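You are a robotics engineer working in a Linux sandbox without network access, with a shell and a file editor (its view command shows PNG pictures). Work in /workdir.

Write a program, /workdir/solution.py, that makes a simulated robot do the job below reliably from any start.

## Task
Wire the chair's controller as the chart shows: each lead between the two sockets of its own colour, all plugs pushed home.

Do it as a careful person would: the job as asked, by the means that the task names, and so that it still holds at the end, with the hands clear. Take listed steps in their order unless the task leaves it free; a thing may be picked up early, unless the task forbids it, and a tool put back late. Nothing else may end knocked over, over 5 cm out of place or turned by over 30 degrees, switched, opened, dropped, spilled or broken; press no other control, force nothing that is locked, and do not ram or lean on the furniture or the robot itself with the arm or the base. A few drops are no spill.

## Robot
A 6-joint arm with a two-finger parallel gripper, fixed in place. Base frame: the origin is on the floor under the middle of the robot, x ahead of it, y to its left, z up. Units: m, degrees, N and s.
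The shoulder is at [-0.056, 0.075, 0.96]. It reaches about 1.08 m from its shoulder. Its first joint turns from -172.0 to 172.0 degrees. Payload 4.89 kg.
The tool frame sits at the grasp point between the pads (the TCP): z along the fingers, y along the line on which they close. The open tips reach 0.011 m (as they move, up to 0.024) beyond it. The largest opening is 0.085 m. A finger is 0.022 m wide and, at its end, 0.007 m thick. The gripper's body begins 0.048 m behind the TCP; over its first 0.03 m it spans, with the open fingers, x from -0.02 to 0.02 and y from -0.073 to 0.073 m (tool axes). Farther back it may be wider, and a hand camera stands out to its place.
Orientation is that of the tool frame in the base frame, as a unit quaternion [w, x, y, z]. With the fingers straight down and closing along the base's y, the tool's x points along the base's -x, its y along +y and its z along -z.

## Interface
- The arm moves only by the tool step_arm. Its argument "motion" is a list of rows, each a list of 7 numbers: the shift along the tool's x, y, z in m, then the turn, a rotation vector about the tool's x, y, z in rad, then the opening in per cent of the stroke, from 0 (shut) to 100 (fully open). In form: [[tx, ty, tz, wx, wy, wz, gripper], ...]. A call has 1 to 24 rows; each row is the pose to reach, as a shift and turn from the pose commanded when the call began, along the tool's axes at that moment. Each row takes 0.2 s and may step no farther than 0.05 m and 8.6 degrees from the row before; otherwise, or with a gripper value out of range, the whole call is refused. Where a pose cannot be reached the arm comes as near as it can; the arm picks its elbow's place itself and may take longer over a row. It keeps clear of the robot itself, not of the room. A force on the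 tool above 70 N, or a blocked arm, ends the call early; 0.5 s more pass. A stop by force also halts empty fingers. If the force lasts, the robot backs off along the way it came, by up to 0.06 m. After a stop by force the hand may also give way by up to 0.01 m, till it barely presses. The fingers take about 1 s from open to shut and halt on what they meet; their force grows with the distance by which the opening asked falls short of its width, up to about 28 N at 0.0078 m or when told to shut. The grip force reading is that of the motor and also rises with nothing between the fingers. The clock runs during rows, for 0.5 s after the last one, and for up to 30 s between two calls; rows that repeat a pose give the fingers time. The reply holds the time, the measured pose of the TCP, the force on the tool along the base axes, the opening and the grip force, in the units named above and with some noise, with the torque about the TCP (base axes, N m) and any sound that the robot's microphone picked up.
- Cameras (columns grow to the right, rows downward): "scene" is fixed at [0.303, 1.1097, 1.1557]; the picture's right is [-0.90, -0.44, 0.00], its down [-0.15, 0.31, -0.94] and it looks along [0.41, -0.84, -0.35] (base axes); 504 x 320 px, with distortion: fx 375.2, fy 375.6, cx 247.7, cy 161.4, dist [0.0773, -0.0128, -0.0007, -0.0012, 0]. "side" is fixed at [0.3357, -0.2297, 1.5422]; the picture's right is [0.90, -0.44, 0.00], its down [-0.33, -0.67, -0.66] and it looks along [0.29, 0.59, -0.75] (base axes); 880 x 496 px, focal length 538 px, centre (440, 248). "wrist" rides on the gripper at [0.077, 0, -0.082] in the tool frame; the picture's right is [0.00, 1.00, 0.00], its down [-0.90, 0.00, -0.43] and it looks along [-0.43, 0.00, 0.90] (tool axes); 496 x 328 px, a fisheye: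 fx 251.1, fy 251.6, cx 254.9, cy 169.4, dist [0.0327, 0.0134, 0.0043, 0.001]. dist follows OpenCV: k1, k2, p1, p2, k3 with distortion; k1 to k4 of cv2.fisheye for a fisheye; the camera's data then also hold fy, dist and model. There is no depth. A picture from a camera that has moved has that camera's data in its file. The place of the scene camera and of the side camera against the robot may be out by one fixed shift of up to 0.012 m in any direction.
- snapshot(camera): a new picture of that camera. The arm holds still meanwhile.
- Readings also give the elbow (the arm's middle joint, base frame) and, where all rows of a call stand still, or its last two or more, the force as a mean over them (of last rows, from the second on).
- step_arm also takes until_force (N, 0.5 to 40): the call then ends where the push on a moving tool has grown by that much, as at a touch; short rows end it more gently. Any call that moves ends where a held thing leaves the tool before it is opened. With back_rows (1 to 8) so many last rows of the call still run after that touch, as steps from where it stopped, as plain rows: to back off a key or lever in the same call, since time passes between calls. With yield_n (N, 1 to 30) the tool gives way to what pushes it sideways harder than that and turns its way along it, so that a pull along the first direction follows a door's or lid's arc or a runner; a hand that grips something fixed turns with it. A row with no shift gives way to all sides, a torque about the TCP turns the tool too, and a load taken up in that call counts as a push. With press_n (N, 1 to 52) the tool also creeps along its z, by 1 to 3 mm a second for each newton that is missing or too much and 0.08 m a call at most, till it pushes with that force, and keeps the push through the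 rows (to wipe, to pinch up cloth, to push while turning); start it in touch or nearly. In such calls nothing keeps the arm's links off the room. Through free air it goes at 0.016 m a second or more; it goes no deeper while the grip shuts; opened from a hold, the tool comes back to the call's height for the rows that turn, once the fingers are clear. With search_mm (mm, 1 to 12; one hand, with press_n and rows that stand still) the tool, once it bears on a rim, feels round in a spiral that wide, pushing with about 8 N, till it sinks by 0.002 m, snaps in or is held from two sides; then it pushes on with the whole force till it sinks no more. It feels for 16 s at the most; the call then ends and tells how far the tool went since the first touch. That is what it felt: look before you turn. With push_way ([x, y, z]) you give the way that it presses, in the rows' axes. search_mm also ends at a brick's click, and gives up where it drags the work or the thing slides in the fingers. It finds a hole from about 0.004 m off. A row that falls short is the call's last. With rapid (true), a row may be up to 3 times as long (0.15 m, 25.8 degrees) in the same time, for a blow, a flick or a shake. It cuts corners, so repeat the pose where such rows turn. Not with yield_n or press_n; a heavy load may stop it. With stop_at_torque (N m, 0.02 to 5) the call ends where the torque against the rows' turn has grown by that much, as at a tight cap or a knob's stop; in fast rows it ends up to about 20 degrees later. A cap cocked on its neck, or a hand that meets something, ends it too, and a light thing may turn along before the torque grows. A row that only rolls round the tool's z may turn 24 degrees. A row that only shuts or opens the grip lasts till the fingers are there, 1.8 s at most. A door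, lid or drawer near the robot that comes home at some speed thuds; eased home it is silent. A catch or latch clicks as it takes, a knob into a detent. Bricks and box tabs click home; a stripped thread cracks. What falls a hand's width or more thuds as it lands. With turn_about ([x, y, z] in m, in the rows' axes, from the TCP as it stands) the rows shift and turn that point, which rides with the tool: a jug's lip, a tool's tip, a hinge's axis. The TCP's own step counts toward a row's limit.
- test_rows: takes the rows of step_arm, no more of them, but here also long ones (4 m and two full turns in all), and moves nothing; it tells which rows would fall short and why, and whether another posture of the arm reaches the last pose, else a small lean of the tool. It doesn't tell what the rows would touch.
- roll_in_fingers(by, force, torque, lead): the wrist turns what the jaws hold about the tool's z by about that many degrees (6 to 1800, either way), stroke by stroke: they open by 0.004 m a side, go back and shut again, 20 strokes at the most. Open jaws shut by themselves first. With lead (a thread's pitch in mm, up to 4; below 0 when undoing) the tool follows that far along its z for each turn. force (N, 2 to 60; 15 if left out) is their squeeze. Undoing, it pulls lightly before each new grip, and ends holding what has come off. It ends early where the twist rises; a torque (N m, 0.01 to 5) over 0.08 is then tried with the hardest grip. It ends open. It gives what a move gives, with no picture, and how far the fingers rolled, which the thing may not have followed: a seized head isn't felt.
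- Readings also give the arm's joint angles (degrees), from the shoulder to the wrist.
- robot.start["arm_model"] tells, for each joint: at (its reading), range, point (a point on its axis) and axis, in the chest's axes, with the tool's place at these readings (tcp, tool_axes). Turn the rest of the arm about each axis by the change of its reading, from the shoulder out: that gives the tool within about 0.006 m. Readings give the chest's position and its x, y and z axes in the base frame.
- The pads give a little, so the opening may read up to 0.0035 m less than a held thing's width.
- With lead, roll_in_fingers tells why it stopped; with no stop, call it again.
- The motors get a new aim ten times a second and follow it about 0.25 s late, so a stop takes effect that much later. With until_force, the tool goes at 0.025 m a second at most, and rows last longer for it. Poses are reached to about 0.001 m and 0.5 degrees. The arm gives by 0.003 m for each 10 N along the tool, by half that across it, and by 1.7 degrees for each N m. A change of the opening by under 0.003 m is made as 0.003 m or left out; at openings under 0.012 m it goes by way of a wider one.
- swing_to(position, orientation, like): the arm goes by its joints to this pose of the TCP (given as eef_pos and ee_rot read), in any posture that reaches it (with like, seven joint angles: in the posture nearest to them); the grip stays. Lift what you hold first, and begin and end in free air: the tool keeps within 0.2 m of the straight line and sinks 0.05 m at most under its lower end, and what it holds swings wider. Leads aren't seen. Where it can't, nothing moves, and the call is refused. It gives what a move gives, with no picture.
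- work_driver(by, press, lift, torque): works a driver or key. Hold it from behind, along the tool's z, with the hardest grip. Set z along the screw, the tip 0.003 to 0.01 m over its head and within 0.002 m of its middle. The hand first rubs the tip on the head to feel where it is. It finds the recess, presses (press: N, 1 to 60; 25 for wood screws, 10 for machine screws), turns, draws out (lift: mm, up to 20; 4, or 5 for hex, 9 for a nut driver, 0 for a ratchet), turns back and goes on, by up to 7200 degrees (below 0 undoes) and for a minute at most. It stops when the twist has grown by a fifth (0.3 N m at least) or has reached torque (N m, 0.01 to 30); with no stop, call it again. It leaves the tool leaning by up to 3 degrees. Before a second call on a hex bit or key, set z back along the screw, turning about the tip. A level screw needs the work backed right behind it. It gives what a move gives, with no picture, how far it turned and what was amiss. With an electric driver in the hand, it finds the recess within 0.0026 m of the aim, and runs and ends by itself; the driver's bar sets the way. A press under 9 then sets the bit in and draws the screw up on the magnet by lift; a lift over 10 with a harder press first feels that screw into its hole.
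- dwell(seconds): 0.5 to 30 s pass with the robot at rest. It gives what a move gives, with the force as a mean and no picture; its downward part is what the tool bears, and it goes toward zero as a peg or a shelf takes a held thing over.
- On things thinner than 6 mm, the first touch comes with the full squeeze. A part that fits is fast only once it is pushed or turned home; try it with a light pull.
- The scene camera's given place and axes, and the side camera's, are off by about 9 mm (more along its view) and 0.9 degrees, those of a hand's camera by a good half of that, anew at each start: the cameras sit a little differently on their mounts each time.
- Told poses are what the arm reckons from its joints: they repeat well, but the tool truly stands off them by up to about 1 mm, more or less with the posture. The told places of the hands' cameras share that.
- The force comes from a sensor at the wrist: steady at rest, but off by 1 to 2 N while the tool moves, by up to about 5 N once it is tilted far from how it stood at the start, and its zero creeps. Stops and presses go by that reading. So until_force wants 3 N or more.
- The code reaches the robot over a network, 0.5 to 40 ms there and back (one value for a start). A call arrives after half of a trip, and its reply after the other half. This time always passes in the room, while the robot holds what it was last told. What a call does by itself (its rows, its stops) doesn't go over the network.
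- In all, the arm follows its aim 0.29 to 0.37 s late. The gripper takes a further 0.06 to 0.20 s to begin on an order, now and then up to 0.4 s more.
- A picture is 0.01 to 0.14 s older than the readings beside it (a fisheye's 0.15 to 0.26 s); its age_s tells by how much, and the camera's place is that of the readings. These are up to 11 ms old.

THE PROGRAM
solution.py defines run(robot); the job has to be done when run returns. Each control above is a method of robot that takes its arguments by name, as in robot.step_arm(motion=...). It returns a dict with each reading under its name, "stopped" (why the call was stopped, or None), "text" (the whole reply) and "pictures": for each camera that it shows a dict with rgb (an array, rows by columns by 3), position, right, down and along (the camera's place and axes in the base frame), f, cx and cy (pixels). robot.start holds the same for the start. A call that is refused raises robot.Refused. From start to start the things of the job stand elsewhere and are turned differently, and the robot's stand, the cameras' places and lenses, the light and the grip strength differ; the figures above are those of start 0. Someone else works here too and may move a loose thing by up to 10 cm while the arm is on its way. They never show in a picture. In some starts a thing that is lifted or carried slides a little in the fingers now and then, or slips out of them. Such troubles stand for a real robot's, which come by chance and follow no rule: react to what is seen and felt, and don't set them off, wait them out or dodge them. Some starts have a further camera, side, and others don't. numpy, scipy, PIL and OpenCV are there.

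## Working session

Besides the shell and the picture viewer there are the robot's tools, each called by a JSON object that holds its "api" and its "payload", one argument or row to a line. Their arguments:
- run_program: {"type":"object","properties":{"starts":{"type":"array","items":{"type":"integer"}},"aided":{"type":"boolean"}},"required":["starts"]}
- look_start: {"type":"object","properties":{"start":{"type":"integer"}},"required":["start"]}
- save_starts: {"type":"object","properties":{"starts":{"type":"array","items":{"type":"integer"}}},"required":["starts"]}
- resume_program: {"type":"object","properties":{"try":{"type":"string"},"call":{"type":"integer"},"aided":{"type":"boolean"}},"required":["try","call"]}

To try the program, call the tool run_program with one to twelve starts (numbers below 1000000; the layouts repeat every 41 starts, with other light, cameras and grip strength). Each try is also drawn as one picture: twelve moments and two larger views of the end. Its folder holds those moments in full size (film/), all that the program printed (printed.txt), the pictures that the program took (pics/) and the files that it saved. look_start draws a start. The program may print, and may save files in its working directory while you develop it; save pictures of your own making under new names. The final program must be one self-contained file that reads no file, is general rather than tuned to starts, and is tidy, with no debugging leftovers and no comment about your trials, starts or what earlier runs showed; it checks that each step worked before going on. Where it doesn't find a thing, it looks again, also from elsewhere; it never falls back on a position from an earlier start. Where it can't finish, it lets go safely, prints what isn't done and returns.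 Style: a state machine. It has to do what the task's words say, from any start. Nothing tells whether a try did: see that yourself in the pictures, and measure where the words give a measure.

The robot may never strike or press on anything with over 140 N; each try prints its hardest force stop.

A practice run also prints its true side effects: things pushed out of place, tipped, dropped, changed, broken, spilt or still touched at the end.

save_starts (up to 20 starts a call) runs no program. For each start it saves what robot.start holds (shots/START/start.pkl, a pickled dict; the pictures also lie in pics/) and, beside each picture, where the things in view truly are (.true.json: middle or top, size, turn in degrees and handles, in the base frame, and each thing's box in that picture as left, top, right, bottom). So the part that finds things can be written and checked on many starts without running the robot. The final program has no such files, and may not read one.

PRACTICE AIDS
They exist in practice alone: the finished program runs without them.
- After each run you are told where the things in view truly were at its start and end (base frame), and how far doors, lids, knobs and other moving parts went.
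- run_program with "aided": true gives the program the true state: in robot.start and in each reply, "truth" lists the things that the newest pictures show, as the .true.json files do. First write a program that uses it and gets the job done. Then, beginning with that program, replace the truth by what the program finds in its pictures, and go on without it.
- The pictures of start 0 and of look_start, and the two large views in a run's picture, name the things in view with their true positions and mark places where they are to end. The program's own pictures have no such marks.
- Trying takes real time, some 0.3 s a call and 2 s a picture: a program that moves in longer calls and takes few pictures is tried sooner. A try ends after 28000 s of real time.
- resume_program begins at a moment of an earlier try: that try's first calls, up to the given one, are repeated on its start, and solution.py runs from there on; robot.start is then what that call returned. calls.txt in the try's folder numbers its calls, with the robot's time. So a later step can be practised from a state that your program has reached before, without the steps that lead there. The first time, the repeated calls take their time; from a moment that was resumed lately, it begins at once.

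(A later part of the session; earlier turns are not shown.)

```bash
cd /workdir && cat src/d_plugs.py
```

```text
# ---------------------------------------------------------------- plugs

def box_outline(box, radius, eye):
    """Points on the outline of a rounded box as seen from eye, and their outward normals."""
    inner = box + [[radius], [-radius]]
    points, normals = [], []
    for a, i, j in itertools.product(range(3), (0, 1), (0, 1)):
        b, c = (a + 1) % 3, (a + 2) % 3
        sb, sc = 2 * i - 1, 2 * j - 1
        eb, ec = sb * (eye[b] - box[i, b]), sc * (eye[c] - box[j, c])
        if eb * ec < 0:
            normal = np.zeros(3)
            normal[[b, c]] = unit(np.array([sb * abs(ec), sc * abs(eb)]))
            edge = np.zeros((int((inner[1, a] - inner[0, a]) / 0.002) + 1, 3))
            edge[:, a] = np.linspace(inner[0, a] + 0.0005, inner[1, a] - 0.0005, len(edge))
            edge[:, [b, c]] = inner[i, b], inner[j, c]
            points.append(edge + radius * normal)
            normals.append(np.tile(normal, (len(edge), 1)))
    return np.concatenate(points), np.concatenate(normals)


def boot_outline(eye):
    """The same for the boot: its two flanks and the arcs where it meets the body and the cord."""
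    ahead = np.array([1.0, 0.0, 0.0])
    near = unit(eye * [0, 1, 1])
    side = np.cross(ahead, near)
    points, normals = [], []
    for share, sign in itertools.product((0.15, 0.35, 0.55, 0.75), (-1, 1)):
        x, radius = BOOT[0] + share * (BOOT[1] - BOOT[0])
        points.append(x * ahead + sign * radius * side)
        normals.append(sign * side)
    for (x, radius), way in ((BOOT[0], 1), ((BOOT[1, 0], CORD_RADIUS), -1)):
        for angle in (-0.6, -0.2, 0.2, 0.6):
            out = np.cos(angle) * near + np.sin(angle) * side
            points.append(x * ahead + radius * out)
            normal = unit(np.cross(np.cross(ahead, out), eye - points[-1]))
            normals.append(normal * way * np.sign(normal[0]))
    return np.array(points), np.array(normals)


def plug_outline(eye):
    """The visible outlines of body (part 0), nose (1) and boot (2), in the plug's axes."""
    outlines = [box_outline(BODY, ROUNDING[0], eye), box_outline(NOSE, ROUNDING[1], eye), boot_outline(eye)]
    points, normals = (np.concatenate(both) for both in zip(*outlines))
    parts = np.repeat(np.arange(3), [len(p) for p, _ in outlines])
    path = points + np.arange(0.0005, 0.035, 0.002)[:, None, None] * unit(eye - points)
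    in_tail = (path[..., 0] < BOOT[0, 0]) & (np.hypot(path[..., 1], path[..., 2]) < BOOT[0, 1])
    hidden = ((box_distance(path, BODY) < 0) & (parts != 0) | (box_distance(path, NOSE) < 0) & (parts != 1)
              | in_tail & (parts != 2)).any(0)
    return points[~hidden], normals[~hidden], parts[~hidden]


class Plug:
    """A plug's colour and pose, with the means to match that pose to pictures."""

    def __init__(self, colour, place, axes, where='loose'):
        self.colour, self.place, self.axes, self.where = colour, place, axes, where
        self.score = 0.0

    def moved(self, shift=0.0, change=np.eye(3)):
        return Plug(self.colour, self.place + shift, change @ self.axes, self.where)

    def points(self, own):
        """Points given in the plug's axes, in the base frame."""
        return self.place + own @ self.axes.T

    @property
    def heading(self):
        return heading_of(self.axes[:, 0])

    @property
    def inks(self):
        return self.colour, 'white', 'black'

    def outline(self, view):
        """The outline in this view: offsets from the middle, normals (base frame) and parts."""
        points, normals, parts = plug_outline((view.place - self.place) @ self.axes)
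        if self.where == 'held':        # the pads cover the flanks
            keep = (parts > 0) | (abs(normals[:, 0]) > 1e-6) | (points[:, 0] > 0.004)
        else:                           # a socket hides the nose and has the body's colour
            keep = (points[:, 0] < 0.007) | (self.where == 'loose')
        return points[keep] @ self.axes.T, normals[keep] @ self.axes.T, parts[keep]

    def likeness(self, view, shifts=np.zeros((1, 3))):
        """How much the view looks like this plug, from 0 to 1, for each of these shifts of it."""
        offsets, normals, parts = self.outline(view)
        places = (self.place + shifts)[:, None]
        core = grid((-0.012, -0.004, 0.004), (-0.005, 0, 0.005), (0.004,)) @ self.axes.T
        total, weights = 0.2 * view.shows(self.colour, places + core).mean(-1), 0.2
        for part, (ink, weight) in enumerate(zip(self.inks, (0.4, 0.22, 0.18))):
            if (parts == part).sum() > 2:
                edge, out = places + offsets[parts == part], normals[parts == part]
                total += weight * (view.shows(ink, edge - 0.0013 * out) - view.shows(ink, edge + 0.002 * out)).mean(-1)
                weights += weight
        return total / weights

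    def search(self, view, shifts, turns):
        """The best likeness among all these shifts and turns (base frame) of this plug."""
        best = self
        for k, change in enumerate(turns):
            scores = self.moved(change=change).likeness(view, shifts)
            if k == 0 or scores.max() > best.score:
                best = self.moved(shifts[scores.argmax()], change)
                best.score = scores.max()
        return best

    def edges(self, view, span):
        """For the outline's points: the rows of the fit, how far out the edge lies, and weights."""
        offsets, normals, parts = self.outline(view)
        pixel = np.linalg.norm(self.place - view.place) / view.focal[0]
        n = int(2 * span) + 5
        steps = np.arange(-n, n + 1) / 2
        points = (self.place + offsets)[:, None] + (steps * pixel)[:, None] * normals[:, None]
        colours = view.sample(view.image, view.project(points), cv2.INTER_CUBIC)
        slope = np.linalg.norm(np.roll(colours, 1, 1) - np.roll(colours, -1, 1), axis=-1)
        ink = np.choose(parts[:, None], [view.shows(name, points) for name in self.inks])
        merit = (slope / (slope + 0.06 * np.linalg.norm(colours, axis=-1) + 3) * np.roll(ink, 3, 1)
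                 * (1 - 0.8 * np.roll(ink, -4, 1)) * (slope >= ndimage.maximum_filter1d(slope, 3)))
        k = (merit * np.exp(-0.5 * (steps / span) ** 2))[:, 5:-5].argmax(1) + 5
        each = np.arange(len(k))
        a, b, c = (slope[each, k + d] for d in (-1, 0, 1))
        found = steps[k] + np.clip(0.25 * (a - c) / np.minimum(a + c - 2 * b, -1e-6), -0.25, 0.25)
        return np.c_[normals, np.cross(offsets, normals)] / pixel, found, merit[each, k]

    def fit(self, views, prior, spread):
        """Fit the outline to the views' edges; spread tells how far (m and degrees, in its
        own axes) the pose is expected to lie from that of prior."""
        plug = self
        spread = np.r_[spread[:3], np.radians(spread[3:])]
        stiff = np.kron(np.eye(2), prior.axes.T) / spread[:, None]
        for span in (3.5, 2.5, 2.0, 1.5):
            rows, found, merit = (np.concatenate(x) for x in zip(*(plug.edges(view, span) for view in views)))
            astray = stiff @ np.r_[prior.place - plug.place, rotvec(prior.axes @ plug.axes.T)]
            step = np.zeros(6)
            for scale in (span, span / 2, 0.7):
                weights = 0.5 * merit / (1 + ((found - rows @ step) / scale) ** 2)
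                step = np.linalg.solve(rows.T * weights @ rows + stiff.T @ stiff,
                                       rows.T * weights @ found + stiff.T @ astray)
            plug = plug.moved(step[:3], from_rotvec(step[3:]))
        plug.score = plug.likeness(views[0])[0]
        return plug


ON_BENCH = np.array([0.02, 0.02, 0.001, 3, 3, 40])


def plugs_in_view(view, row, colours):
    """All that looks like a plug of these colours lying on the bench in a view from above."""
    cell = 0.0015
    along, before = np.meshgrid(row.along(view.place) + np.arange(-0.3, 0.3, cell), np.arange(0.004, 0.45, cell))
    points = row.point(along[..., None], before[..., None], LYING - SOCKET_HEIGHT)
    found = []
    for colour in colours:
        mass = cv2.GaussianBlur(view.shows(colour, points), (0, 0), 0.005 / cell)
        peaks = (mass > 0.55) & (mass == ndimage.maximum_filter(mass, 15))
        for place in points[peaks][np.argsort(-mass[peaks])[:8]]:
            plug = Plug(colour, place, row.axes).search(
                view, grid(*[np.arange(-0.012, 0.013, 0.003)] * 2, (0,)), [turn('z', a) for a in range(0, 360, 15)])
            if plug.score > 0.3:
                found.append(plug.fit([view], plug, ON_BENCH))
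    return found


def find_plugs(views, row):
    """The plugs that lie on the bench: for each empty socket one at the most, the clearest first."""
    wanted = [socket.colour for socket in row.sockets if not socket.filled]
    found = [plug for view in views for plug in plugs_in_view(view, row, sorted(set(wanted)))]
    plugs = []
    for plug in sorted(found, key=lambda p: -p.score):
        if (plug.score > 0.4 and plug.colour in wanted and row.before(plug.place) > 0.012
                and all(np.linalg.norm(plug.place - p.place) > 0.018 for p in plugs)):
            plugs.append(plug)
            wanted.remove(plug.colour)
    return plugs


def locate_loose(plug, close, others, row):
    """The exact pose of a plug from a close view, with its height from the other views; or None."""
    shifts = grid(np.arange(-0.016, 0.021, 0.002), np.arange(-0.01, 0.011, 0.002), (0,)) @ turn('z', plug.heading).T
    seen = plug.search(close, shifts, [turn('z', a) for a in (-20, -10, 0, 10, 20)])
    seen = seen.fit([close], seen, ON_BENCH)
    if seen.score < 0.4:
        return None
    other = max(others, key=lambda view: plug.likeness(view)[0])
    sights = unit(np.array([seen.place - close.place, other.place - plug.place]))
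    steps = np.linalg.lstsq(sights.T, plug.place - seen.place, rcond=None)[0]
    crossing = seen.moved(steps[0] * sights[0])
    if (np.linalg.norm(steps @ sights + seen.place - plug.place) < 0.003
            and crossing.place[2] > row.bench + LYING + 0.002):
        raised = crossing.fit([close, other], crossing, np.array([0.01, 0.01, 0.005, 15, 15, 20]))
        if raised.score > seen.score - 0.02:
            return raised
    return seen


def locate_held(expected, view):
    """The pose of the plug in the fingers, where it may have slid and tipped; or None."""
    shifts = grid(np.arange(-0.012, 0.013, 0.0015), (-0.0015, 0, 0.0015), (-0.003, 0, 0.003)) @ expected.axes.T
    seen = expected.search(view, shifts, [from_rotvec(a * expected.axes[:, 1]) for a in np.arange(-0.4, 0.41, 0.1)])
    seen = seen.fit([view], expected, np.array([0.005, 0.003, 0.005, 1, 10, 1]))
    if np.linalg.norm(np.cross(seen.place - expected.place, unit(expected.place - view.place)) @ expected.axes[:, 1]) < 0.0008:
        seen = seen.fit([view], expected, np.array([0.0006, 0.003, 0.0006, 1, 5, 1]))
    return seen if seen.score > 0.4 else None


def locate_seated(socket, view, row):
    """The plug that sticks in this socket, whether home or not; or None."""
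    home = Plug(socket.colour, socket.place - SEATED * row.into, row.axes, 'seated')
    seen = home.search(view, np.arange(-0.001, 0.013, 0.001)[:, None] * -row.into, [np.eye(3)])
    seen = seen.fit([view], seen, np.array([0.005, 0.001, 0.0005, 2, 3, 3]))
    return seen if seen.score > 0.4 else None


def cord_maps(view, plugs):
    """For each colour, where a view allows a cord of it and where it positively shows one."""
    shown = np.stack([view.maps[colour] for colour in COLOURS], -1)
    allowed = np.maximum(shown, view.maps['black'][..., None])
    for plug in plugs:
        for box, ink in ((BODY, plug.colour), (NOSE, 'white')):
            corners = view.project(plug.points(grid(*(box + [[-0.0015], [0.0015]]).T)))
            hull = cv2.convexHull(np.clip(corners, -999, 999).round().astype(np.int32))
            shown[..., COLOURS.index(ink)] *= cv2.fillConvexPoly(np.ones(shown.shape[:2], np.uint8), hull, 0)
    return allowed, shown


def trace_cord(plug, view, row):
    """Follow the cord from the plug's boot: its points, 5 mm apart, and its headings toward the plug."""
    paths = plug.points(np.array([[[BOOT[1, 0], 0, 0]]]))
    headings, scores = np.radians([[plug.heading]]), np.zeros(1)
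    bends = np.radians(np.arange(-12, 13, 3))
    for _ in range(18):
        paths, headings, scores = (np.repeat(x, len(bends), 0) for x in (paths, headings, scores))
        bend = np.resize(bends, len(scores))
        heading = headings[:, -1] + bend
        ends = paths[:, -1] - 0.005 * np.c_[np.cos(heading), np.sin(heading), 0 * heading]
        ends[:, 2] += 0.15 * (row.bench + CORD_RADIUS - ends[:, 2])
        across = np.array([-0.0017, 0, 0.0017])[:, None, None] * np.c_[-np.sin(heading), np.cos(heading), 0 * heading]
        scores = scores + view.shows(plug.colour, ends + across).mean(0) - 4 * bend ** 2
        best = np.argsort(-scores)[:60]
        paths = np.concatenate([paths, ends[:, None]], 1)[best]
        headings, scores = np.c_[headings, heading][best], scores[best]
    return paths[0], np.degrees(headings[0])
```

```bash
cd /workdir && cat src/e_grasp.py src/f_arm.py
```

```text
# ---------------------------------------------------------------- choosing a grasp

PICK_OPENING = 0.028
CORD_OPENING = 0.016
ALOFT = np.arange(0.015, 0.05, 0.003)  # heights at which a cord lies on a plug or hangs over it
BLOCKED = 3.0                 # cost from which a grasp is not tried
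CAMERA = np.array([0.077, 0.0, -0.082])


def hand_points(opening):
    """Points that outline the fingers, the knuckles and the camera, in the tool's axes."""
    points = []
    for z, inner, outer, deep in ((TIP_REACH, 0.0, FINGER_THICKNESS, 0.011), (0.012, 0.0, 0.008, 0.011),
                                  (0.0, 0.0, 0.009, 0.011), (-0.012, 0.0, 0.014, 0.013),
                                  (-0.024, 0.0, 0.032, 0.018), (-0.036, 0.01, 0.043, 0.02),
                                  (-0.05, 0.01, 0.052, 0.02), (-0.07, 0.01, 0.056, 0.02)):
        points += [(x, side * (opening / 2 + y), z) for x in (-deep, 0, deep) for side in (-1, 1)
                   for y in (inner, outer)]
    return np.concatenate([points, CAMERA + 0.02 * np.concatenate([np.eye(3), -np.eye(3)])])


class Grasp:
    """A pose of the open hand round a plug or cord, with the fingertips at a given height."""

    def __init__(self, middle, axes, floor, opening):
        self.axes, self.opening = axes, opening
        drop = FINGER_WIDTH / 2 * abs(axes[2, 0]) + (opening / 2 + FINGER_THICKNESS) * abs(axes[2, 1])
        self.place = np.array([*middle[:2], floor + drop]) - TIP_REACH * axes[:, 2]
        self.cost = 0.0


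class Hold:
    """Where a plug sits in the fingers."""

    def __init__(self, plug, place, axes):
        self.colour = plug.colour
        self.offset, self.axes = (plug.place - place) @ axes, axes.T @ plug.axes

    def centred(self):
        """The same once the shutting fingers have brought the plug in line with them."""
        ahead = unit(self.axes[:, 0] * [1, 0, 1])
        self.offset = self.offset * [1, 0, 1]
        self.axes = np.array([ahead, [0, 1, 0], np.cross(ahead, [0, 1, 0])]).T
        return self

    def plug(self, place, axes):
        return Plug(self.colour, place + axes @ self.offset, axes @ self.axes, 'held')

    def tool_pose(self, place, axes):
        """The tool's pose that puts the plug at this pose."""
        tool_axes = axes @ self.axes.T
        return place - tool_axes @ self.offset, tool_axes


class Scene:
    """The bench as last seen; judges where the hand can go."""

    def __init__(self, row, reach, views):
        self.row, self.reach = row, reach
        self.plugs = find_plugs(views, row)
        self.seated = [Plug(s.colour, s.place - SEATED * row.into, row.axes) for s in row.sockets if s.filled]
        self.views, self.maps = [], []
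        for view in views:
            self.add(view)

    def add(self, view):
        self.views.append(view)
        self.maps.append(cord_maps(view, self.plugs + self.seated))

    def crowding(self, points, colours):
        """How surely a cord is at each point: one view must show it and all must allow it."""
        wanted = [COLOURS.index(colour) for colour in colours]
        allowed, shown = 1.0, 0.0
        for view, maps in zip(self.views, self.maps):
            pixels = view.project(points)
            inside = view.inside(pixels)[..., None]
            if inside.any():
                allows, shows = (view.sample(image, pixels, cv2.INTER_NEAREST)[..., wanted] for image in maps)
                allowed, shown = np.minimum(allowed, np.where(inside, allows, 1)), np.maximum(shown, shows * inside)
        return (np.minimum(allowed, shown) * np.ones(points.shape[:-1] + (1,))).max(-1)

    def clearance(self, grasp, target):
        """Least gap between the hand, on its way down to a grasp, and the units and other plugs."""
        row = self.row
        points = grasp.place + hand_points(grasp.opening) @ grasp.axes.T
        gaps = [np.maximum(row.before(points), points[:, 2] - row.bench - UNIT_HEIGHT).min() - 0.003,
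                points[-6:, 2].min() - row.bench - 0.005]
        swept = points + np.arange(0, 0.06, 0.006)[:, None, None] * UP
        for other in self.plugs + self.seated:
            if np.linalg.norm(other.place - grasp.place) < 0.17 and np.linalg.norm(other.place - target.place) > 0.015:
                gaps.append(box_distance((swept - other.place) @ other.axes, BODY + [[-0.01, 0, 0], [0.01, 0, 0]]).min())
        return min(gaps)

    def cords_at(self, middle, heading, xs, ys, heights, colours=COLOURS):
        """The area, in square centimetres, that cords at these heights cover of a patch of the bench."""
        cells = grid(np.arange(*xs, 0.002), np.arange(*ys, 0.002), (0,)) @ turn('z', heading).T
        points = [*middle[:2], self.row.bench] + cells + np.array(heights)[:, None, None] * UP
        return 0.04 * ramp(self.crowding(points, colours).max(0), 0.4, 0.8).sum()

    def cords_round(self, plug, along):
        """How much cord lies on the bench where the fingers would stand, and how much above it."""
        xs, flanks = (along - 0.012, along + 0.012), ((-0.023, -0.011), (0.013, 0.025))
        strange = [colour for colour in COLOURS if colour != plug.colour]
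        low = sum(self.cords_at(plug.place, plug.heading, xs, ys, [CORD_RADIUS]) for ys in flanks)
        high = sum(self.cords_at(plug.place, plug.heading, xs, ys, ALOFT) for ys in flanks)
        return low, high + self.cords_at(plug.place, plug.heading, xs, (-0.010, 0.011), ALOFT, strange)

    def fit_for(self, hold, socket):
        """Whether a plug held like this can be pushed home."""
        place, axes = hold.tool_pose(socket.place - SEATED * self.row.into, self.row.axes)
        points = place + hand_points(PLUG_WIDTH) @ axes.T
        return (self.reach.spare(place, axes) > 0.016
                and self.row.before(points[points[:, 2] < self.row.bench + UNIT_HEIGHT]).min() > 0.001)

    def plug_grasp(self, plug, socket):
        """The plainest grasp of a plug that is clear, within reach and fit for its socket; or None."""
        best = None
        pitch = turn('y', -np.degrees(np.arcsin(plug.axes[2, 0])))
        for along, penalty in ((-0.005, 0.0), (-0.009, 0.2), (-0.013, 0.6)):
            low, high = self.cords_round(plug, along)
            rise = 0.0055 if low > 0.08 else 0.0012
            floor = max(plug.place[2] - LYING + 0.0012, self.row.bench + rise)
            for lean, yaw, roll in itertools.product((20, 14, 26, 32, 37, 41), (0, -12, 12, -24, 24), (0, -10, 10, -18, 18)):
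                cost = (penalty + 0.3 * (low > 0.08) + BLOCKED * min(high / 0.25, 1.5)
                        + abs(lean - 20) / 30 + abs(yaw) / 20 + abs(roll) / 10)
                if best and cost >= best.cost:
                    continue
                axes = turn('z', plug.heading + yaw) @ turn('x', roll) @ pitch @ hand(0, lean)
                grasp = Grasp(plug.place + along * plug.axes[:, 0], axes, floor, PICK_OPENING)
                if (self.reach.spare(grasp.place, axes) > 0.004
                        and self.fit_for(Hold(plug, grasp.place, axes).centred(), socket)):
                    grasp.cost = cost + max(0.003 - self.clearance(grasp, plug), 0) / 0.001
                    grasp.info = dict(along=along, lean=lean, yaw=yaw, roll=roll, low=round(float(low), 2), high=round(float(high), 2))  #D
                    if not best or grasp.cost < best.cost:
                        best = grasp
        return best

    def cord_grasp(self, plug, view, tries):
        """A clear grasp of the cord near its plug, farther back the more tries have failed; or None."""
        best = None
        points, headings = trace_cord(plug, view, self.row)
        for k in range(1, len(points) - 2):
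            if view.shows(plug.colour, points[None, k:k + 3]).mean() < 0.6:
                continue
            cords = sum(self.cords_at(points[k], headings[k], (-0.013, 0.013), ys, [CORD_RADIUS, 0.008, *ALOFT])
                        for ys in ((-0.017, -0.005), (0.007, 0.019)))
            for lean, back in itertools.product((10, 0, 20, 30), (0, 180)):
                grasp = Grasp(points[k], hand(headings[k] + back, lean), self.row.bench + 0.0006, CORD_OPENING)
                facing = abs((headings[k] + back - self.row.heading + 180) % 360 - 180)
                if self.reach.spare(grasp.place, grasp.axes) > 0.004 and facing < 120:
                    grasp.cost = (6 * cords + abs(k - 2 - 4 * (tries % 3)) / 8 + abs(lean - 10) / 40 + facing / 200
                                  + max(0.003 - self.clearance(grasp, plug), 0) / 0.001)
                    grasp.info = dict(k=k, lean=lean, back=back, cords=round(float(cords), 2))  #D
                    if not best or grasp.cost < best.cost:
                        best = grasp
        return best

    def way_out(self, plug, grasp):
        """The shift, mostly backward, that takes a plug to where the fingers have room round it."""
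        row = self.row
        anchors = [s.place for s in row.sockets if s.colour == plug.colour and s.filled]

        def cost(shift):
            there = plug.moved(shift)
            low, high = self.cords_round(there, -0.005)
            near = [np.linalg.norm(p.place - there.place) for p in self.plugs if p is not plug]
            return (10 * high + 1.5 * low + 10 * np.linalg.norm(shift) + 8 * abs(shift @ plug.axes[:, 1])
                    + 100 * max(0.055 - min(near, default=1), 0)
                    + 100 * max(0.075 - row.before(there.place), row.before(there.place) - 0.23, 0)
                    + 100 * sum(max(np.linalg.norm(a - there.place) - 0.3, 0) for a in anchors)
                    + 200 * max(0.01 - self.reach.spare(grasp.place + shift, grasp.axes), 0))

        shifts = grid((-0.03, -0.045, -0.06, -0.08, -0.1), np.arange(-0.06, 0.061, 0.015), (0,))
        return min(shifts @ turn('z', plug.heading).T, key=cost)


def cover_cost(sockets, plugs, row):
    """How badly a lead that hangs between these two sockets would lie in the way of these plugs."""
    a, b = (row.along(socket.place) for socket in sockets)
    half = abs(b - a) / 2
    deep = np.sqrt(max(2 * (CORD_LENGTH / np.pi) ** 2 - half ** 2, 0))
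    t = np.linspace(0, np.pi, 40)
    along = np.r_[a, b, (a + b) / 2 + half * np.cos(t) * (1 + 0.25 * np.sin(t))]
    before = np.r_[0.02, 0.02, 0.04 + 0.9 * deep * np.sin(t)]
    cost = 0.0
    for plug in plugs:
        gap = np.hypot(along - row.along(plug.place), before - row.before(plug.place))
        cost += (np.exp(-(gap / 0.035) ** 2) * np.where(before < 0.09, 2, 1)).max()
    return cost


def next_colours(plugs, row):
    """The unfinished colours, in the order that leaves the fewest plugs under finished leads."""
    sockets = {c: [s for s in row.sockets if s.colour == c] for c in COLOURS}
    left = [c for c in COLOURS if not all(s.filled for s in sockets[c])]
    costs = {(a, b): cover_cost(sockets[a], [p for p in plugs if p.colour == b], row) for a in left for b in left}
    order = min(itertools.permutations(left), key=lambda o: sum(costs[pair] for pair in itertools.combinations(o, 2)))
    return sorted(order, key=lambda c: not any(s.filled for s in sockets[c]))


# ---------------------------------------------------------------- the arm

class Reach:
    """How far the arm is from full stretch, worked out from its joint axes."""

    def __init__(self, start):
        model = start['arm_model']
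        points = np.array(model['point']) + start['chest position']
        axes = np.array(model['axis'])
        tcp, along = np.array(model['tcp']) + start['chest position'], np.array(model['tool_axes'][2])
        normal = axes[1]

        def in_plane(v):
            return np.linalg.norm(v - (v @ normal) * normal)

        wrist = points[5] + ((points[6] - points[5]) @ axes[5]) * axes[5]
        self.base = np.array([*points[0][:2], points[1][2]])
        self.stretch = in_plane(points[3] - points[1]) + in_plane(points[4] - points[3])
        self.tool = (tcp - wrist) @ along
        self.aside = (wrist - self.base) @ normal
        self.link = (wrist - points[4]) @ unit(np.cross(along, normal))

    def spare(self, place, axes):
        """By how many metres the arm could stretch further at this pose of the tool."""
        wrist = place - self.tool * axes[:, 2] - self.base
        radius = max(np.hypot(wrist[0], wrist[1]), abs(self.aside))
        angle = np.arctan2(wrist[1], wrist[0]) - np.arcsin(self.aside / radius)
        normal = np.array([-np.sin(angle), np.cos(angle), 0.0])
        end = wrist - self.aside * normal - self.link * unit(np.cross(axes[:, 2], normal))
        return self.stretch - np.linalg.norm(end)


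class Arm:
    """Moves the tool to poses given in the base frame and keeps the newest readings."""

    def __init__(self, robot):
        self.robot = robot
        self.reach = Reach(robot.start)
        self.mount = np.zeros(6)
        self.opening = STROKE
        self.note(robot.start)

    def note(self, reply):
        self.reply = reply
        self.place = np.array(reply['eef_pos'], float)
        w, x, y, z = reply['ee_rot']
        self.axes = Rotation.from_quat([x, y, z, w]).as_matrix()
        self.force = np.array(reply.get('mean force', reply['contact_force']), float)
        self.width = reply['gripper_width']
        self.stopped = reply['stopped']
        self.snapped = any(line.startswith('heard') and 'snap' in line for line in reply['text'].splitlines())

    def send(self, poses, **options):
        """One call through these poses, each a place and axes in the base frame."""
        grip = 100 * self.opening / STROKE
        rows = [[*map(float, (place - self.place) @ self.axes),
                 *map(float, rotvec(self.axes.T @ axes)), grip] for place, axes in poses]
        self.note(self.robot.step_arm(motion=rows, **options))
        log_move(self, poses[-1], options)  #D
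        return not self.stopped

    def move(self, place, axes=None, step=0.045, rest=1, **options):
        """Go straight to a pose, easing in and out; False if the robot stopped short."""
        axes = self.axes if axes is None else axes
        shift, twist = place - self.place, rotvec(axes @ self.axes.T)
        rows = int(max(np.linalg.norm(shift) / step, np.linalg.norm(twist) / 0.14)) + 1
        if rows > 20:
            return (self.move(self.place + shift / 2, from_rotvec(twist / 2) @ self.axes, step, 0, **options)
                    and self.move(place, axes, step, rest, **options))
        shares = np.cumsum([0.5] + [1.0] * (rows - 1) + [0.5] + [0.0] * rest) / rows
        return self.send([(self.place + s * shift, from_rotvec(s * twist) @ self.axes) for s in shares], **options)

    def shift(self, by, **options):
        return self.move(self.place + by, **options)

    @property
    def tip(self):
        return self.place + TIP_REACH * self.axes[:, 2]

    def within_reach(self, place, heading, lean):
        """This pose for looking, leaning further forward if the arm is too short for it."""
        while lean < 45 and self.reach.spare(place, hand(heading, lean)) < 0.01:
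            lean += 3
        return place, hand(heading, lean)

    def travel(self, place, axes, height):
        """Go to a pose with the fingertips no lower than this height on the way across."""
        if self.tip[2] < height - 0.005 and not self.shift((height - self.tip[2]) * UP, rest=0):
            return False
        rise = height - (place + TIP_REACH * axes[:, 2])[2]
        return (rise < 0.005 or self.move(place + rise * UP, axes, rest=0)) and self.move(place, axes)

    def grip(self, opening):
        self.opening = opening
        return self.send([(self.place, self.axes)] * 3)

    def look(self, tag=''):
        reply = self.robot.snapshot(camera='wrist')
        log_look(self, reply, tag)  #D
        return View(reply['pictures']['wrist'], self.mount)
```

```bash
cd /workdir && cat src/z_job.py
```

```text
# ---------------------------------------------------------------- the job

class Job:
    """The state machine: each state is a method that returns the next state."""

    MOST_STATES = 600
    MOST_TRIES = 24

    def __init__(self, robot):
        self.arm = Arm(robot)
        self.row = None
        self.scene = self.plug = self.socket = self.grasp = self.hold = None
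        self.pushes, self.homed = 0, False
        self.lookouts = [((0.57, 0.28, 0.97), 35), ((0.50, 0.15, 0.97), 40), ((0.55, 0.45, 0.97), 35),
                         ((0.62, 0.25, 1.00), 25), ((0.42, 0.25, 0.95), 45)]

    def run(self):
        state = self.survey
        for _ in range(self.MOST_STATES):
            log('STATE', state.__name__, self.arm.reply['time_s'])  #D
            state = state()
            if state is None:
                return
        self.give_up()

    @property
    def high(self):
        return self.row.bench + UNIT_HEIGHT + 0.02

    def survey(self):
        if not self.lookouts:
            return self.give_up
        place, lean = self.lookouts.pop(0)
        self.arm.move(np.array(place), hand(0, lean))
        places = sockets_in_line(spot_sockets(self.arm.look('survey'), BENCH_GUESS + SOCKET_HEIGHT))
        if len(places) < 5:
            return self.survey
        self.row = Row(places)
        return self.measure

    def measure(self):
        arm, row = self.arm, self.row
        middle = np.median(row.along(row.places))
        views = []
        for across in (0.30, 0.15, 0, -0.15, -0.30):
            arm.move(row.point(middle + across, 0.055, 0.075), hand(row.heading, 40))
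            views.append(arm.look('row'))
        if not row.collect(views):
            return self.survey
        middle = np.median(row.along(row.places))
        for across, before, above, yaw, lean in ((-0.07, 0.05, 0.075, 40, 30), (0.07, 0.05, 0.075, -40, 30),
                                                 (0, 0.06, 0.095, 0, 62), (0, 0.05, 0.075, 0, 5)):
            arm.move(row.point(middle + across, before, above), hand(row.heading + yaw, lean))
            views.append(arm.look('calib'))
        misfit = row.adjust(views, arm.mount)
        dbg('misfit', misfit, arm.mount * 1e3, row.middle)  #D
        if misfit > 0.5 or not row.name_colours(views):
            return self.survey
        EXTRA['row'] = dict(places=row.places, sockets=[(s.colour, s.place) for s in row.sockets])  #D
        return self.scan

    def overview(self, stops, before, above):
        """Pictures of the bench from above, at these stops along the row."""
        arm, row = self.arm, self.row
        arm.opening = STROKE
        middle = np.mean([row.along(socket.place) for socket in (row.sockets[0], row.sockets[-1])])
        views = []
        for across in sorted(middle + np.array(stops), reverse=bool(row.along(arm.place) > middle)):
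            arm.travel(*arm.within_reach(row.point(across, before, above), row.heading, 0), self.high)
            views.append(arm.look('top'))
        return views

    def scan(self):
        """Find the loose plugs; look again from elsewhere while some are missing."""
        row = self.row
        empty = sum(not socket.filled for socket in row.sockets)
        if not empty:
            return self.check_all
        if sum(socket.tries for socket in row.sockets) > self.MOST_TRIES:
            return self.give_up
        views = []
        for stops, before, above in (((-0.3, -0.1, 0.1, 0.3), 0.125, 0.17), ((-0.42, -0.14, 0.14, 0.42), 0.23, 0.15),
                                     ((-0.36, -0.18, 0, 0.18, 0.36), 0.04, 0.11)):
            views += self.overview(stops, before, above)
            self.scene = Scene(row, self.arm.reach, views)
            dbg('found', len(self.scene.plugs), 'of', empty, [(p.colour, round(float(p.score), 2)) for p in self.scene.plugs if p.score < 0.6])  #D
            if len(self.scene.plugs) == empty:
                break
        return self.choose

    def choose(self):
        """Pick the next plug: one that is free, and whose cord will not come to lie on others."""
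        row, scene = self.row, self.scene
        options = []
        for rank, colour in enumerate(next_colours(scene.plugs, row)):
            plugs = sorted((p for p in scene.plugs if p.colour == colour), key=lambda p: row.along(p.place))
            sockets = [s for s in row.sockets if s.colour == colour and not s.filled]
            if len(plugs) < len(sockets):
                sockets.sort(key=lambda s: sum(np.linalg.norm(s.place - p.place) for p in plugs))
            for plug, socket, outward in zip(plugs, sockets, (-1, 1)):
                grasp = scene.plug_grasp(plug, socket)
                cost = min(grasp.cost, BLOCKED) if grasp else BLOCKED
                if len(sockets) == 1:
                    cost -= BLOCKED
                else:
                    cost += 2 * ramp(outward * (row.along(plug.place) - row.along(socket.place)), 0.0, 0.1)
                    cost += 2 * (len(plugs) == 1)
                options.append((cost + 1.5 * rank + 0.7 * socket.tries, plug, socket, grasp))
                dbg('option', colour, plug.place, round(plug.heading), round(options[-1][0], 2), grasp and grasp.info, truth_err(plug))  #D
        if not options:
            return self.check_all
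        _, self.plug, self.socket, self.grasp = min(options, key=lambda option: option[0])
        dbg('chosen', self.plug.colour, self.plug.place, round(self.plug.heading), 'to', self.socket.place)  #D
        return self.approach

    def retry(self, why, state=None):
        dbg('FAIL', why, self.socket.colour)  #D
        self.socket.tries += 1
        return state or self.scan

    def approach(self):
        """Look at the plug from close by, and settle how to take it."""
        arm, scene, plug = self.arm, self.scene, self.plug
        arm.opening = 0.05
        if self.grasp:
            arm.travel(self.grasp.place + 0.062 * UP - 0.012 * plug.axes[:, 0], self.grasp.axes, self.high)
        else:
            facing = np.clip((plug.heading - self.row.heading + 180) % 360 - 180, -60, 60)
            over = np.array([*(plug.place - 0.025 * self.row.into)[:2], self.high + 0.012])
            arm.travel(*arm.within_reach(over, self.row.heading + facing, 10), self.high)
        view = arm.look('hover')
        seen = locate_loose(plug, view, scene.views, self.row)
        if seen is None:
            return self.retry('moved')
        dbg('hover', seen.score, seen.place, truth_err(seen))  #D
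        if np.linalg.norm(seen.place - plug.place) > 0.006 and seen.place[2] < self.row.bench + LYING + 0.002:
            return self.retry('moved')
        scene.plugs[scene.plugs.index(plug)] = self.plug = seen
        scene.add(view)
        self.grasp = scene.plug_grasp(seen, self.socket)
        dbg('grasp', self.grasp and (round(self.grasp.cost, 2), self.grasp.info))  #D
        if self.grasp and self.grasp.cost < BLOCKED and self.socket.misses < 2:
            return self.take
        return self.pull_out

    def descend(self, grasp):
        """Lower the open fingers to a grasp, feeling the way; by how much they fell short."""
        arm = self.arm
        arm.opening = grasp.opening
        arm.move(grasp.place + max(arm.place[2] - grasp.place[2] - 0.005, 0.055) * UP, grasp.axes, rest=2)
        arm.move(grasp.place + 0.055 * UP, grasp.axes, rest=2)
        arm.move(grasp.place, grasp.axes, until_force=5)
        dbg('short', (arm.place - grasp.place) * 1e3)  #D
        return np.linalg.norm(arm.place - grasp.place)

    def let_go(self, opening=PICK_OPENING + 0.002):
        self.arm.grip(opening)
        self.arm.shift(0.05 * UP, step=0.02)

    def pull_out(self):
        """Draw a plug that the fingers cannot get at into the open, by its cord."""
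        arm, scene = self.arm, self.scene
        self.socket.misses = 0
        grasp = scene.cord_grasp(self.plug, scene.views[-1], self.socket.tries)
        if not grasp:
            return self.retry('no cord')
        shift = scene.way_out(self.plug, grasp)
        dbg('pull', grasp.cost, grasp.info, shift)  #D
        if self.descend(grasp) < 0.004:
            arm.grip(0.0)
            arm.look('cord')  #D
            if 0.001 < arm.width < 0.012:
                arm.shift(0.004 * UP)
                arm.shift(shift, until_force=8)
                arm.shift(-0.003 * UP, until_force=4)
        self.let_go(CORD_OPENING)
        return self.retry('pulled')

    def take(self):
        """Grip the plug by its flanks."""
        arm = self.arm
        if self.descend(self.grasp) < 0.007:
            arm.grip(0.0)
            if abs(arm.width - PLUG_WIDTH) < 0.002:
                self.hold = Hold(self.plug, arm.place, arm.axes).centred()
                self.pushes = 0
                return self.carry
        arm.look('badgrip')  #D
        self.let_go()
        self.socket.misses += 1
        return self.retry('take')

    @property
    def held(self):
        return self.hold.plug(self.arm.place, self.arm.axes)

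    @property
    def holding(self):
        return self.arm.width > PLUG_WIDTH - 0.004

    @property
    def gap(self):
        """How far the held plug is from home."""
        return self.row.before(self.held.place) - SEATED

    def at_socket(self, gap, above=0.0):
        """The tool's pose that holds the plug in line with its socket, so far from home."""
        return self.hold.tool_pose(self.socket.place - (SEATED + gap) * self.row.into + above * UP, self.row.axes)

    def carry(self):
        """Bring the plug before its socket, over the leads that are already in."""
        arm, plug = self.arm, self.plug
        back = -unit(plug.axes[:, 0] * [1, 1, 0])
        if self.scene.cords_at(plug.place, plug.heading, (0.006, 0.026), (-0.016, 0.017), ALOFT,
                               [colour for colour in COLOURS if colour != plug.colour]) > 0.2:
            dbg('back out')  #D
            arm.shift(0.035 * back + 0.002 * UP, until_force=8)
        over, axes = self.at_socket(0.028, 0.025)
        lifted = self.hold.tool_pose(np.array([*(self.held.place - 0.008 * self.row.into)[:2], self.socket.place[2] + 0.025]),
                                     self.held.axes)
        for pose in (lifted, (over, axes), self.at_socket(0.017)):
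            arm.move(*pose, until_force=10, rest=0)
            if not self.holding:
                return self.lost
            if np.linalg.norm(arm.place - pose[0]) > 0.02:
                return self.put_down
        return self.align

    def align(self):
        """See how the plug sits in the fingers, and line it up with the socket."""
        arm = self.arm
        expected = self.held
        seen = locate_held(expected, arm.look('held'))
        if not self.holding:
            return self.lost
        if seen is None:
            return self.put_down
        dbg('in hand', seen.score, (seen.place - expected.place) @ expected.axes * 1e3, np.degrees(rotvec(expected.axes.T @ seen.axes)), truth_err(seen))  #D
        self.hold = Hold(seen, arm.place, arm.axes)
        if not self.scene.fit_for(self.hold, self.socket):
            return self.put_down
        arm.move(*self.at_socket(0.015), rest=2)
        return self.insert if self.holding else self.lost

    def insert(self):
        """Feel the nose into the socket."""
        arm = self.arm
        self.pushes += 1
        arm.move(*self.at_socket(-0.002), until_force=12)
        dbg('probe gap', self.gap * 1e3, arm.snapped)  #D
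        if self.holding and not arm.snapped and self.gap > 0.0088 and self.pushes > 1:
            arm.look('rim')  #D
            arm.send([(arm.place, arm.axes)] * 4, press_n=9, search_mm=4, push_way=(self.row.into @ arm.axes).tolist())
            dbg('search gap', self.gap * 1e3, arm.snapped)  #D
            if self.holding and not arm.snapped:
                nose = self.held.points(np.array([NOSE[1, 0], 0, 0]))
                arm.move(*self.hold.tool_pose(nose - (NOSE[1, 0] + 0.002) * self.row.into, self.row.axes))
                return self.push if self.gap < 0.0088 else self.withdraw
        if not self.holding:
            return self.lost
        if arm.snapped:
            return self.release
        return self.push if self.gap <= 0.0088 else self.withdraw

    def push(self):
        """Push the plug home; it snaps as it gets there."""
        arm = self.arm
        arm.shift((self.gap + 0.009) * self.row.into, until_force=32)
        dbg('push gap', self.gap * 1e3, arm.snapped)  #D
        if not self.holding:
            return self.lost
        return self.release if arm.snapped else self.withdraw

    def withdraw(self):
        """Back out after a push that did not get home."""
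        self.arm.look('nosnap')  #D
        self.arm.shift((self.gap - 0.017) * self.row.into, until_force=10)
        dbg('withdrawn', self.gap * 1e3)  #D
        if not self.holding:
            return self.lost
        if self.gap < 0.005:
            return self.release
        return self.align if self.pushes < 4 else self.put_down

    def put_down(self):
        """Lay the plug back on the bench, to take it afresh."""
        arm, row = self.arm, self.row
        arm.look('putdown')  #D
        arm.shift(min(row.before(self.held.place) - 0.09, 0) * row.into + 0.01 * UP, until_force=8)
        arm.shift((row.bench + LYING - self.held.place[2]) * UP, until_force=4)
        self.let_go()
        return self.retry('put down')

    def lost(self):
        """The plug has left the fingers."""
        self.arm.look('lost')  #D
        self.let_go()
        near = np.linalg.norm(self.arm.place - self.socket.place) < 0.1
        self.homed = False
        return self.retry('lost', self.inspect if near else self.scan)

    def release(self):
        """Ease the push, let go and rise clear."""
        arm, row = self.arm, self.row
        push = -arm.force @ row.into
        if push > 4:
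            arm.shift(-(push - 2) * 0.00016 * row.into)
        self.let_go()
        self.homed = True
        return self.inspect

    def look_at(self, socket):
        """The plug in this socket as seen from above and before it, or None."""
        arm, row = self.arm, self.row
        arm.opening = 0.05
        arm.travel(*arm.within_reach(socket.place - 0.035 * row.into + 0.075 * UP, row.heading, 12), self.high - 0.015)
        seen = locate_seated(socket, arm.look('seat'), row)
        dbg('seat', socket.colour, seen and (round(float(seen.score), 2), round(1e3 * (row.before(seen.place) - SEATED), 1), truth_err(seen)))  #D
        return seen

    def inspect(self):
        """See whether the plug is home; one that sticks out is gripped again."""
        self.plug = self.look_at(self.socket)
        self.socket.filled = bool(self.plug and self.homed and self.row.before(self.plug.place) < SEATED + 0.0028)
        if self.socket.filled or not self.plug:
            return self.scan
        return self.retry('sticks out', self.regrip if self.socket.tries < self.MOST_TRIES / 2 else self.give_up)

    def regrip(self):
        """Take hold of a plug that sticks in its socket."""
        arm, row = self.arm, self.row
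        plug = Plug(self.plug.colour, self.socket.place - row.before(self.plug.place) * row.into, row.axes)
        for lean in (20, 26, 32, 37, 41):
            grasp = Grasp(plug.place - 0.007 * row.into, hand(row.heading, lean), plug.place[2] - LYING + 0.001, PICK_OPENING)
            if self.scene.fit_for(Hold(plug, grasp.place, grasp.axes), self.socket):
                break
        if self.descend(grasp) < 0.005:
            arm.grip(0.0)
            if abs(arm.width - PLUG_WIDTH) < 0.002:
                self.hold = Hold(plug, arm.place, arm.axes).centred()
                self.pushes = 1
                return self.push
        return self.lost

    def check_all(self):
        """Look at every socket once more."""
        for socket in self.row.sockets:
            seen = self.look_at(socket)
            if seen and not (socket.filled and self.row.before(seen.place) < SEATED + 0.0028):
                self.socket, self.homed = socket, socket.filled
                return self.inspect
            socket.filled = bool(seen)
        if all(socket.filled for socket in self.row.sockets):
            return self.finish
        self.socket = next(socket for socket in self.row.sockets if not socket.filled)
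        self.socket.tries += 4
        return self.scan

    def retreat(self):
        if self.row:
            self.arm.shift((self.high + 0.05 - self.arm.tip[2]) * UP - 0.08 * self.row.into)

    def finish(self):
        self.retreat()
        print('All leads are wired.', sum(s.tries for s in self.row.sockets), round(self.arm.reply['time_s']))

    def give_up(self):
        self.retreat()
        print('Not done:', [s.colour for s in self.row.sockets if not s.filled] if self.row else 'no sockets found')


def run(robot):
    try:  #D
        Job(robot).run()  #D
    except Exception:  #D
        import traceback; log(traceback.format_exc()); print('CRASH')  #D
    dump()  #D
    return  #D
    Job(robot).run()
```

```bash
cd /workdir && cat src/y_debug.py build.py t10.py t11.py devlib.py t7.py; ls runs shots 2>/dev/null
```

```text
import pickle, time
SHOTS = []
LOG = []
T0 = time.time()
SKIP = ('time_s', 'eef_pos', 'ee_rot', 'contact_force', 'moment', 'gripper_width', 'finger_force', 'joint angles', 'elbow', 'chest position', 'chest axes', 'mean force')
CALLS = [0]
ECHO = [False]
def fmt(x):
    if isinstance(x, (np.ndarray, float, np.floating)) and np.asarray(x).dtype.kind == 'f':
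        return np.array2string(np.round(x, 4), max_line_width=300, suppress_small=True)
    return str(x)
def log(*a):
    LOG.append(' '.join(fmt(x) for x in a))
    if ECHO[0]: print(LOG[-1])
def log_move(arm, pose, options):
    L = arm.reply; CALLS[0] += 1
    extra = [l for l in L['text'].split('\n') if l.split(':')[0] not in SKIP and not l.startswith('joints allow')]
    log('    mv', CALLS[0], 't', L['time_s'], L['eef_pos'], 'err', np.round((arm.place - pose[0]) * 1e3, 1), np.round(np.degrees(rotvec(arm.axes @ pose[1].T)), 1), 'F', np.round(arm.force, 1), 'w', L['gripper_width'], options or '', extra or '')
TRUTH = [None]
def log_look(arm, reply, tag):
    CALLS[0] += 1
    TRUTH[0] = (reply.get('truth') or []) + ((TRUTH[0] or []) if tag == 'top' and SHOTS[-1]['tag'] == 'top' else [])
    SHOTS.append(dict(pic=reply['pictures']['wrist'], truth=reply.get('truth'), tag=tag, place=arm.place, axes=arm.axes, mount=arm.mount.copy(), width=arm.width, call=CALLS[0]))
    log('    look', len(SHOTS) - 1, tag, 'call', CALLS[0])
EXTRA = {}
def dump():
    pickle.dump(dict(shots=SHOTS, extra=EXTRA), open('shots.pkl', 'wb'))
    log('real time', round(time.time() - T0))
    open('log.txt', 'w').write('\n'.join(LOG) + '\n')
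def dbg(*a):
    log('  #', *a)

def true_plugs(truth):
    return [Plug(t['name'].split()[0], np.array(t['centre']), turn('z', t['yaw'] + 90) @ turn('y', 90 - t['tilt'])) for t in truth or [] if 'plug' in t['name']]
def truth_err(plug):
    T = [p for p in true_plugs(TRUTH[0]) if p.colour == plug.colour]
    if not T: return ''
    t = min(T, key=lambda p: np.linalg.norm(p.place - plug.place))
    return 'err ' + fmt(np.round((plug.place - t.place) @ t.axes * 1e3, 1)) + fmt(np.round(np.degrees(rotvec(t.axes.T @ plug.axes)), 1))
import glob,sys,re
final='final' in sys.argv
out=''
for f in sorted(glob.glob('/workdir/src/*.py')):
    if final and 'debug' in f: continue
    for l in open(f):
        if final and l.rstrip().endswith('#D'): continue
        out+=l
out=re.sub(r'\n{4,}','\n\n\n',out).rstrip('\n')+'\n'
open('/workdir/'+('solution.py' if 'lib' not in sys.argv else 'lib.py'),'w').write(out)
from t8 import *
D,V=load('runs/008_start1')
row=Row(D['extra']['row']['places']); row.sockets=[Socket(c,p) for c,p in D['extra']['row']['sockets']]
reach=Reach(pickle.load(open('shots/1/start.pkl','rb')))
ims=[]
for k,v in enumerate(V):
    if v.s['tag']=='hover':
        T=sum([w.T for w in V[k-3:k]],[])
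        for s in row.sockets: s.filled=any(np.linalg.norm(t.place-s.place)<0.015 for t in T)
        t0=time.time(); sc=Scene(row,reach,V[k-3:k])
        tip=v.s['place']+TIP_REACH*v.s['axes'][:,2]-0.06*UP
        p=min(sc.plugs,key=lambda t:np.linalg.norm(t.place-tip)); so=[s for s in row.sockets if s.colour==p.colour and not s.filled][-1]
        g0=sc.plug_grasp(p,so)
        f=locate_loose(p,v,sc.views,row); sc.plugs[sc.plugs.index(p)]=f; sc.add(v)
        g=sc.plug_grasp(f,so)
        print(k,p.colour,err(f,v.T).round(1),round(g0.cost,1),g0.info['low'],g0.info['high'],round(g.cost,1),g.info["low"],g.info["high"],round(time.time()-t0,1))
        if g.cost>BLOCKED and len(ims)<3:
            c=sc.cord_grasp(f,v,0); w=sc.way_out(f,c); print('   cord',c.cost,c.info,w.round(3),round(time.time()-t0,1))
            im=v.image.astype(np.uint8).copy()
            for x in v.project(trace_cord(f,v,row)[0]): cv2.circle(im,tuple(x.round().astype(int).tolist()),1,(255,0,255),-1)
            cv2.circle(im,tuple(v.project(f.place+w).round().astype(int).tolist()),5,(0,255,255),1)
            ims.append(im)
        if k>135: break
sheet(ims,'tmp/a.png',3)
from t8 import *
D,V=load('runs/008_start1')
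row=Row(D['extra']['row']['places']); row.sockets=[Socket(c,p) for c,p in D['extra']['row']['sockets']]
reach=Reach(pickle.load(open('shots/1/start.pkl','rb')))
ims=[]
for k in (30,38):
        v=V[k]
        T=sum([w.T for w in V[k-3:k]],[])
        for s in row.sockets: s.filled=any(np.linalg.norm(t.place-s.place)<0.015 for t in T)
        sc=Scene(row,reach,V[k-3:k])
        tip=v.s['place']+TIP_REACH*v.s['axes'][:,2]-0.06*UP
        p=min(sc.plugs,key=lambda t:np.linalg.norm(t.place-tip))
        g=grid(np.arange(-.017,.007,.002),np.arange(-.023,.025,.002),ALOFT-0.007); pts=p.points(g)[None]
        for c in COLOURS:
            o=sc.crowding(pts,[c])[0]>0.5
            if c==p.colour: o&=abs(g[:,1])>0.0125
            if o.any(): print(k,c,o.sum(),g[o].min(0),g[o].max(0)); bad=pts[0][o]
        for w in sc.views+[v]:
            px=w.project(p.place)
            if not w.inside(px,-20): continue
            im=w.image.astype(np.uint8).copy()
            for x in w.project(bad).round().astype(int): 
                if w.inside(x): im[x[1],x[0]]=(0,255,255)
            ims.append(cv2.getRectSubPix(im,(130,130),tuple(map(float,px+[0,20]))))
sheet(ims,'tmp/a.png',6,scale=2)
import numpy as np, cv2, pickle
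from scipy.spatial.transform import Rotation as Rot
class Cam:
    def __init__(s,p,fix=np.zeros(6)):
        s.p=p; s.rgb=p['rgb']; s.k=np.array(p['dist'],float); s.f=np.array([p['f'],p['fy']]); s.c=np.array([p['cx'],p['cy']])
        R=np.array([p['right'],p['down'],p['along']],float).T
        u,_,vt=np.linalg.svd(R); s.R0=u@vt; s.t0=np.array(p['position'],float); s.set(fix)
    def set(s,fix):
        s.t=s.t0+s.R0@fix[:3]; s.R=s.R0@Rot.from_rotvec(fix[3:]).as_matrix(); return s
    def project(s,X):
        q=(np.asarray(X)-s.t)@s.R; r=np.hypot(q[...,0],q[...,1])+1e-12; th=np.arctan2(r,q[...,2]); t2=th*th
        d=th*(1+t2*(s.k[0]+t2*(s.k[1]+t2*(s.k[2]+t2*s.k[3]))))
        return q[...,:2]*(d/r)[...,None]*s.f+s.c
    def rays(s,uv):
        m=(np.asarray(uv,float)-s.c)/s.f; d=np.hypot(m[...,0],m[...,1])+1e-12; th=d.copy()
        for _ in range(8):
            t2=th*th; th=d/(1+t2*(s.k[0]+t2*(s.k[1]+t2*(s.k[2]+t2*s.k[3]))))
        q=np.concatenate([m*(np.sin(th)/d)[...,None],np.cos(th)[...,None]],-1)
        return q@s.R.T
    def warp(s,X,img=None):
        uv=s.project(X).astype(np.float32)
        return cv2.remap(s.rgb if img is None else img,uv[...,0],uv[...,1],cv2.INTER_CUBIC)
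import json, glob
from PIL import Image
def load_pics(d):
    out=[]
    for f in sorted(glob.glob(d+'/pics/*_wrist.png'))[1:]:
        j=json.load(open(f[:-4]+'.json')); j['rgb']=np.array(Image.open(f).convert('RGB')); out.append(j)
    return out
def sheet(imgs,name,cols=3,flip=True,scale=1):
    imgs=[np.clip(i,0,255).astype(np.uint8) for i in imgs]
    if flip: imgs=[i[::-1,::-1] for i in imgs]
    H=max(i.shape[0] for i in imgs); W=max(i.shape[1] for i in imgs)
    rows=(len(imgs)+cols-1)//cols
    S=np.zeros((rows*(H+2),cols*(W+2),3),np.uint8)
    for k,i in enumerate(imgs):
        if i.ndim==2: i=np.stack([i]*3,-1)
        r,c=divmod(k,cols); S[r*(H+2):r*(H+2)+i.shape[0],c*(W+2):c*(W+2)+i.shape[1]]=i
    if scale!=1: S=cv2.resize(S,None,fx=scale,fy=scale,interpolation=cv2.INTER_CUBIC if scale>1 else cv2.INTER_AREA)
    Image.fromarray(S).save(name)
from lib import *
import pickle,time,sys
from devlib import sheet
def load(d):
    D=pickle.load(open(d+'/shots.pkl','rb')); S=D['shots']
    V=[]
    for s in S:
        v=View(s['pic'],s['mount']); v.s=s; v.T=true_plugs(s['truth']); V.append(v)
    return D,V
def err(p,T):
    T=[t for t in T if t.colour==p.colour]
    if not T: return np.full(6,999.)
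    t=min(T,key=lambda t:np.linalg.norm(t.place-p.place))
    return np.r_[(p.place-t.place)@t.axes*1e3,np.degrees(rotvec(t.axes.T@p.axes))]
if __name__=='__main__':
    D,V=load('runs/008_start1')
    row=Row(D['extra']['row']['places'])
    tops=[v for v in V if v.s['tag']=='top']
    for k in (0,3,27,45):
        t=time.time(); P=find_plugs(tops[k:k+3],row); T=sum([v.T for v in tops[k:k+3]],[])
        print('scan',k,round(time.time()-t,1),len(set(tuple(t.place) for t in T if t.place[2]<0.77)))
        for p in P: print('  ',p.colour,round(p.score,2),p.place.round(3),err(p,T).round(1))
runs:
002_start1
003_start0
004_start0
004_start41
004_start82
005_start0
006_start1
006_start10
006_start11
006_start12
006_start2
006_start3
006_start4
006_start5
006_start6
006_start7
006_start8
006_start9
007_start1
007_start10
007_start12
007_start13
007_start15
007_start18
007_start19
007_start4
007_start47
007_start8
008_start1
009_start1

shots:
0
1
10
11
12
13
14
15
16
17
18
19
2
3
4
5
6
7
8
9
```

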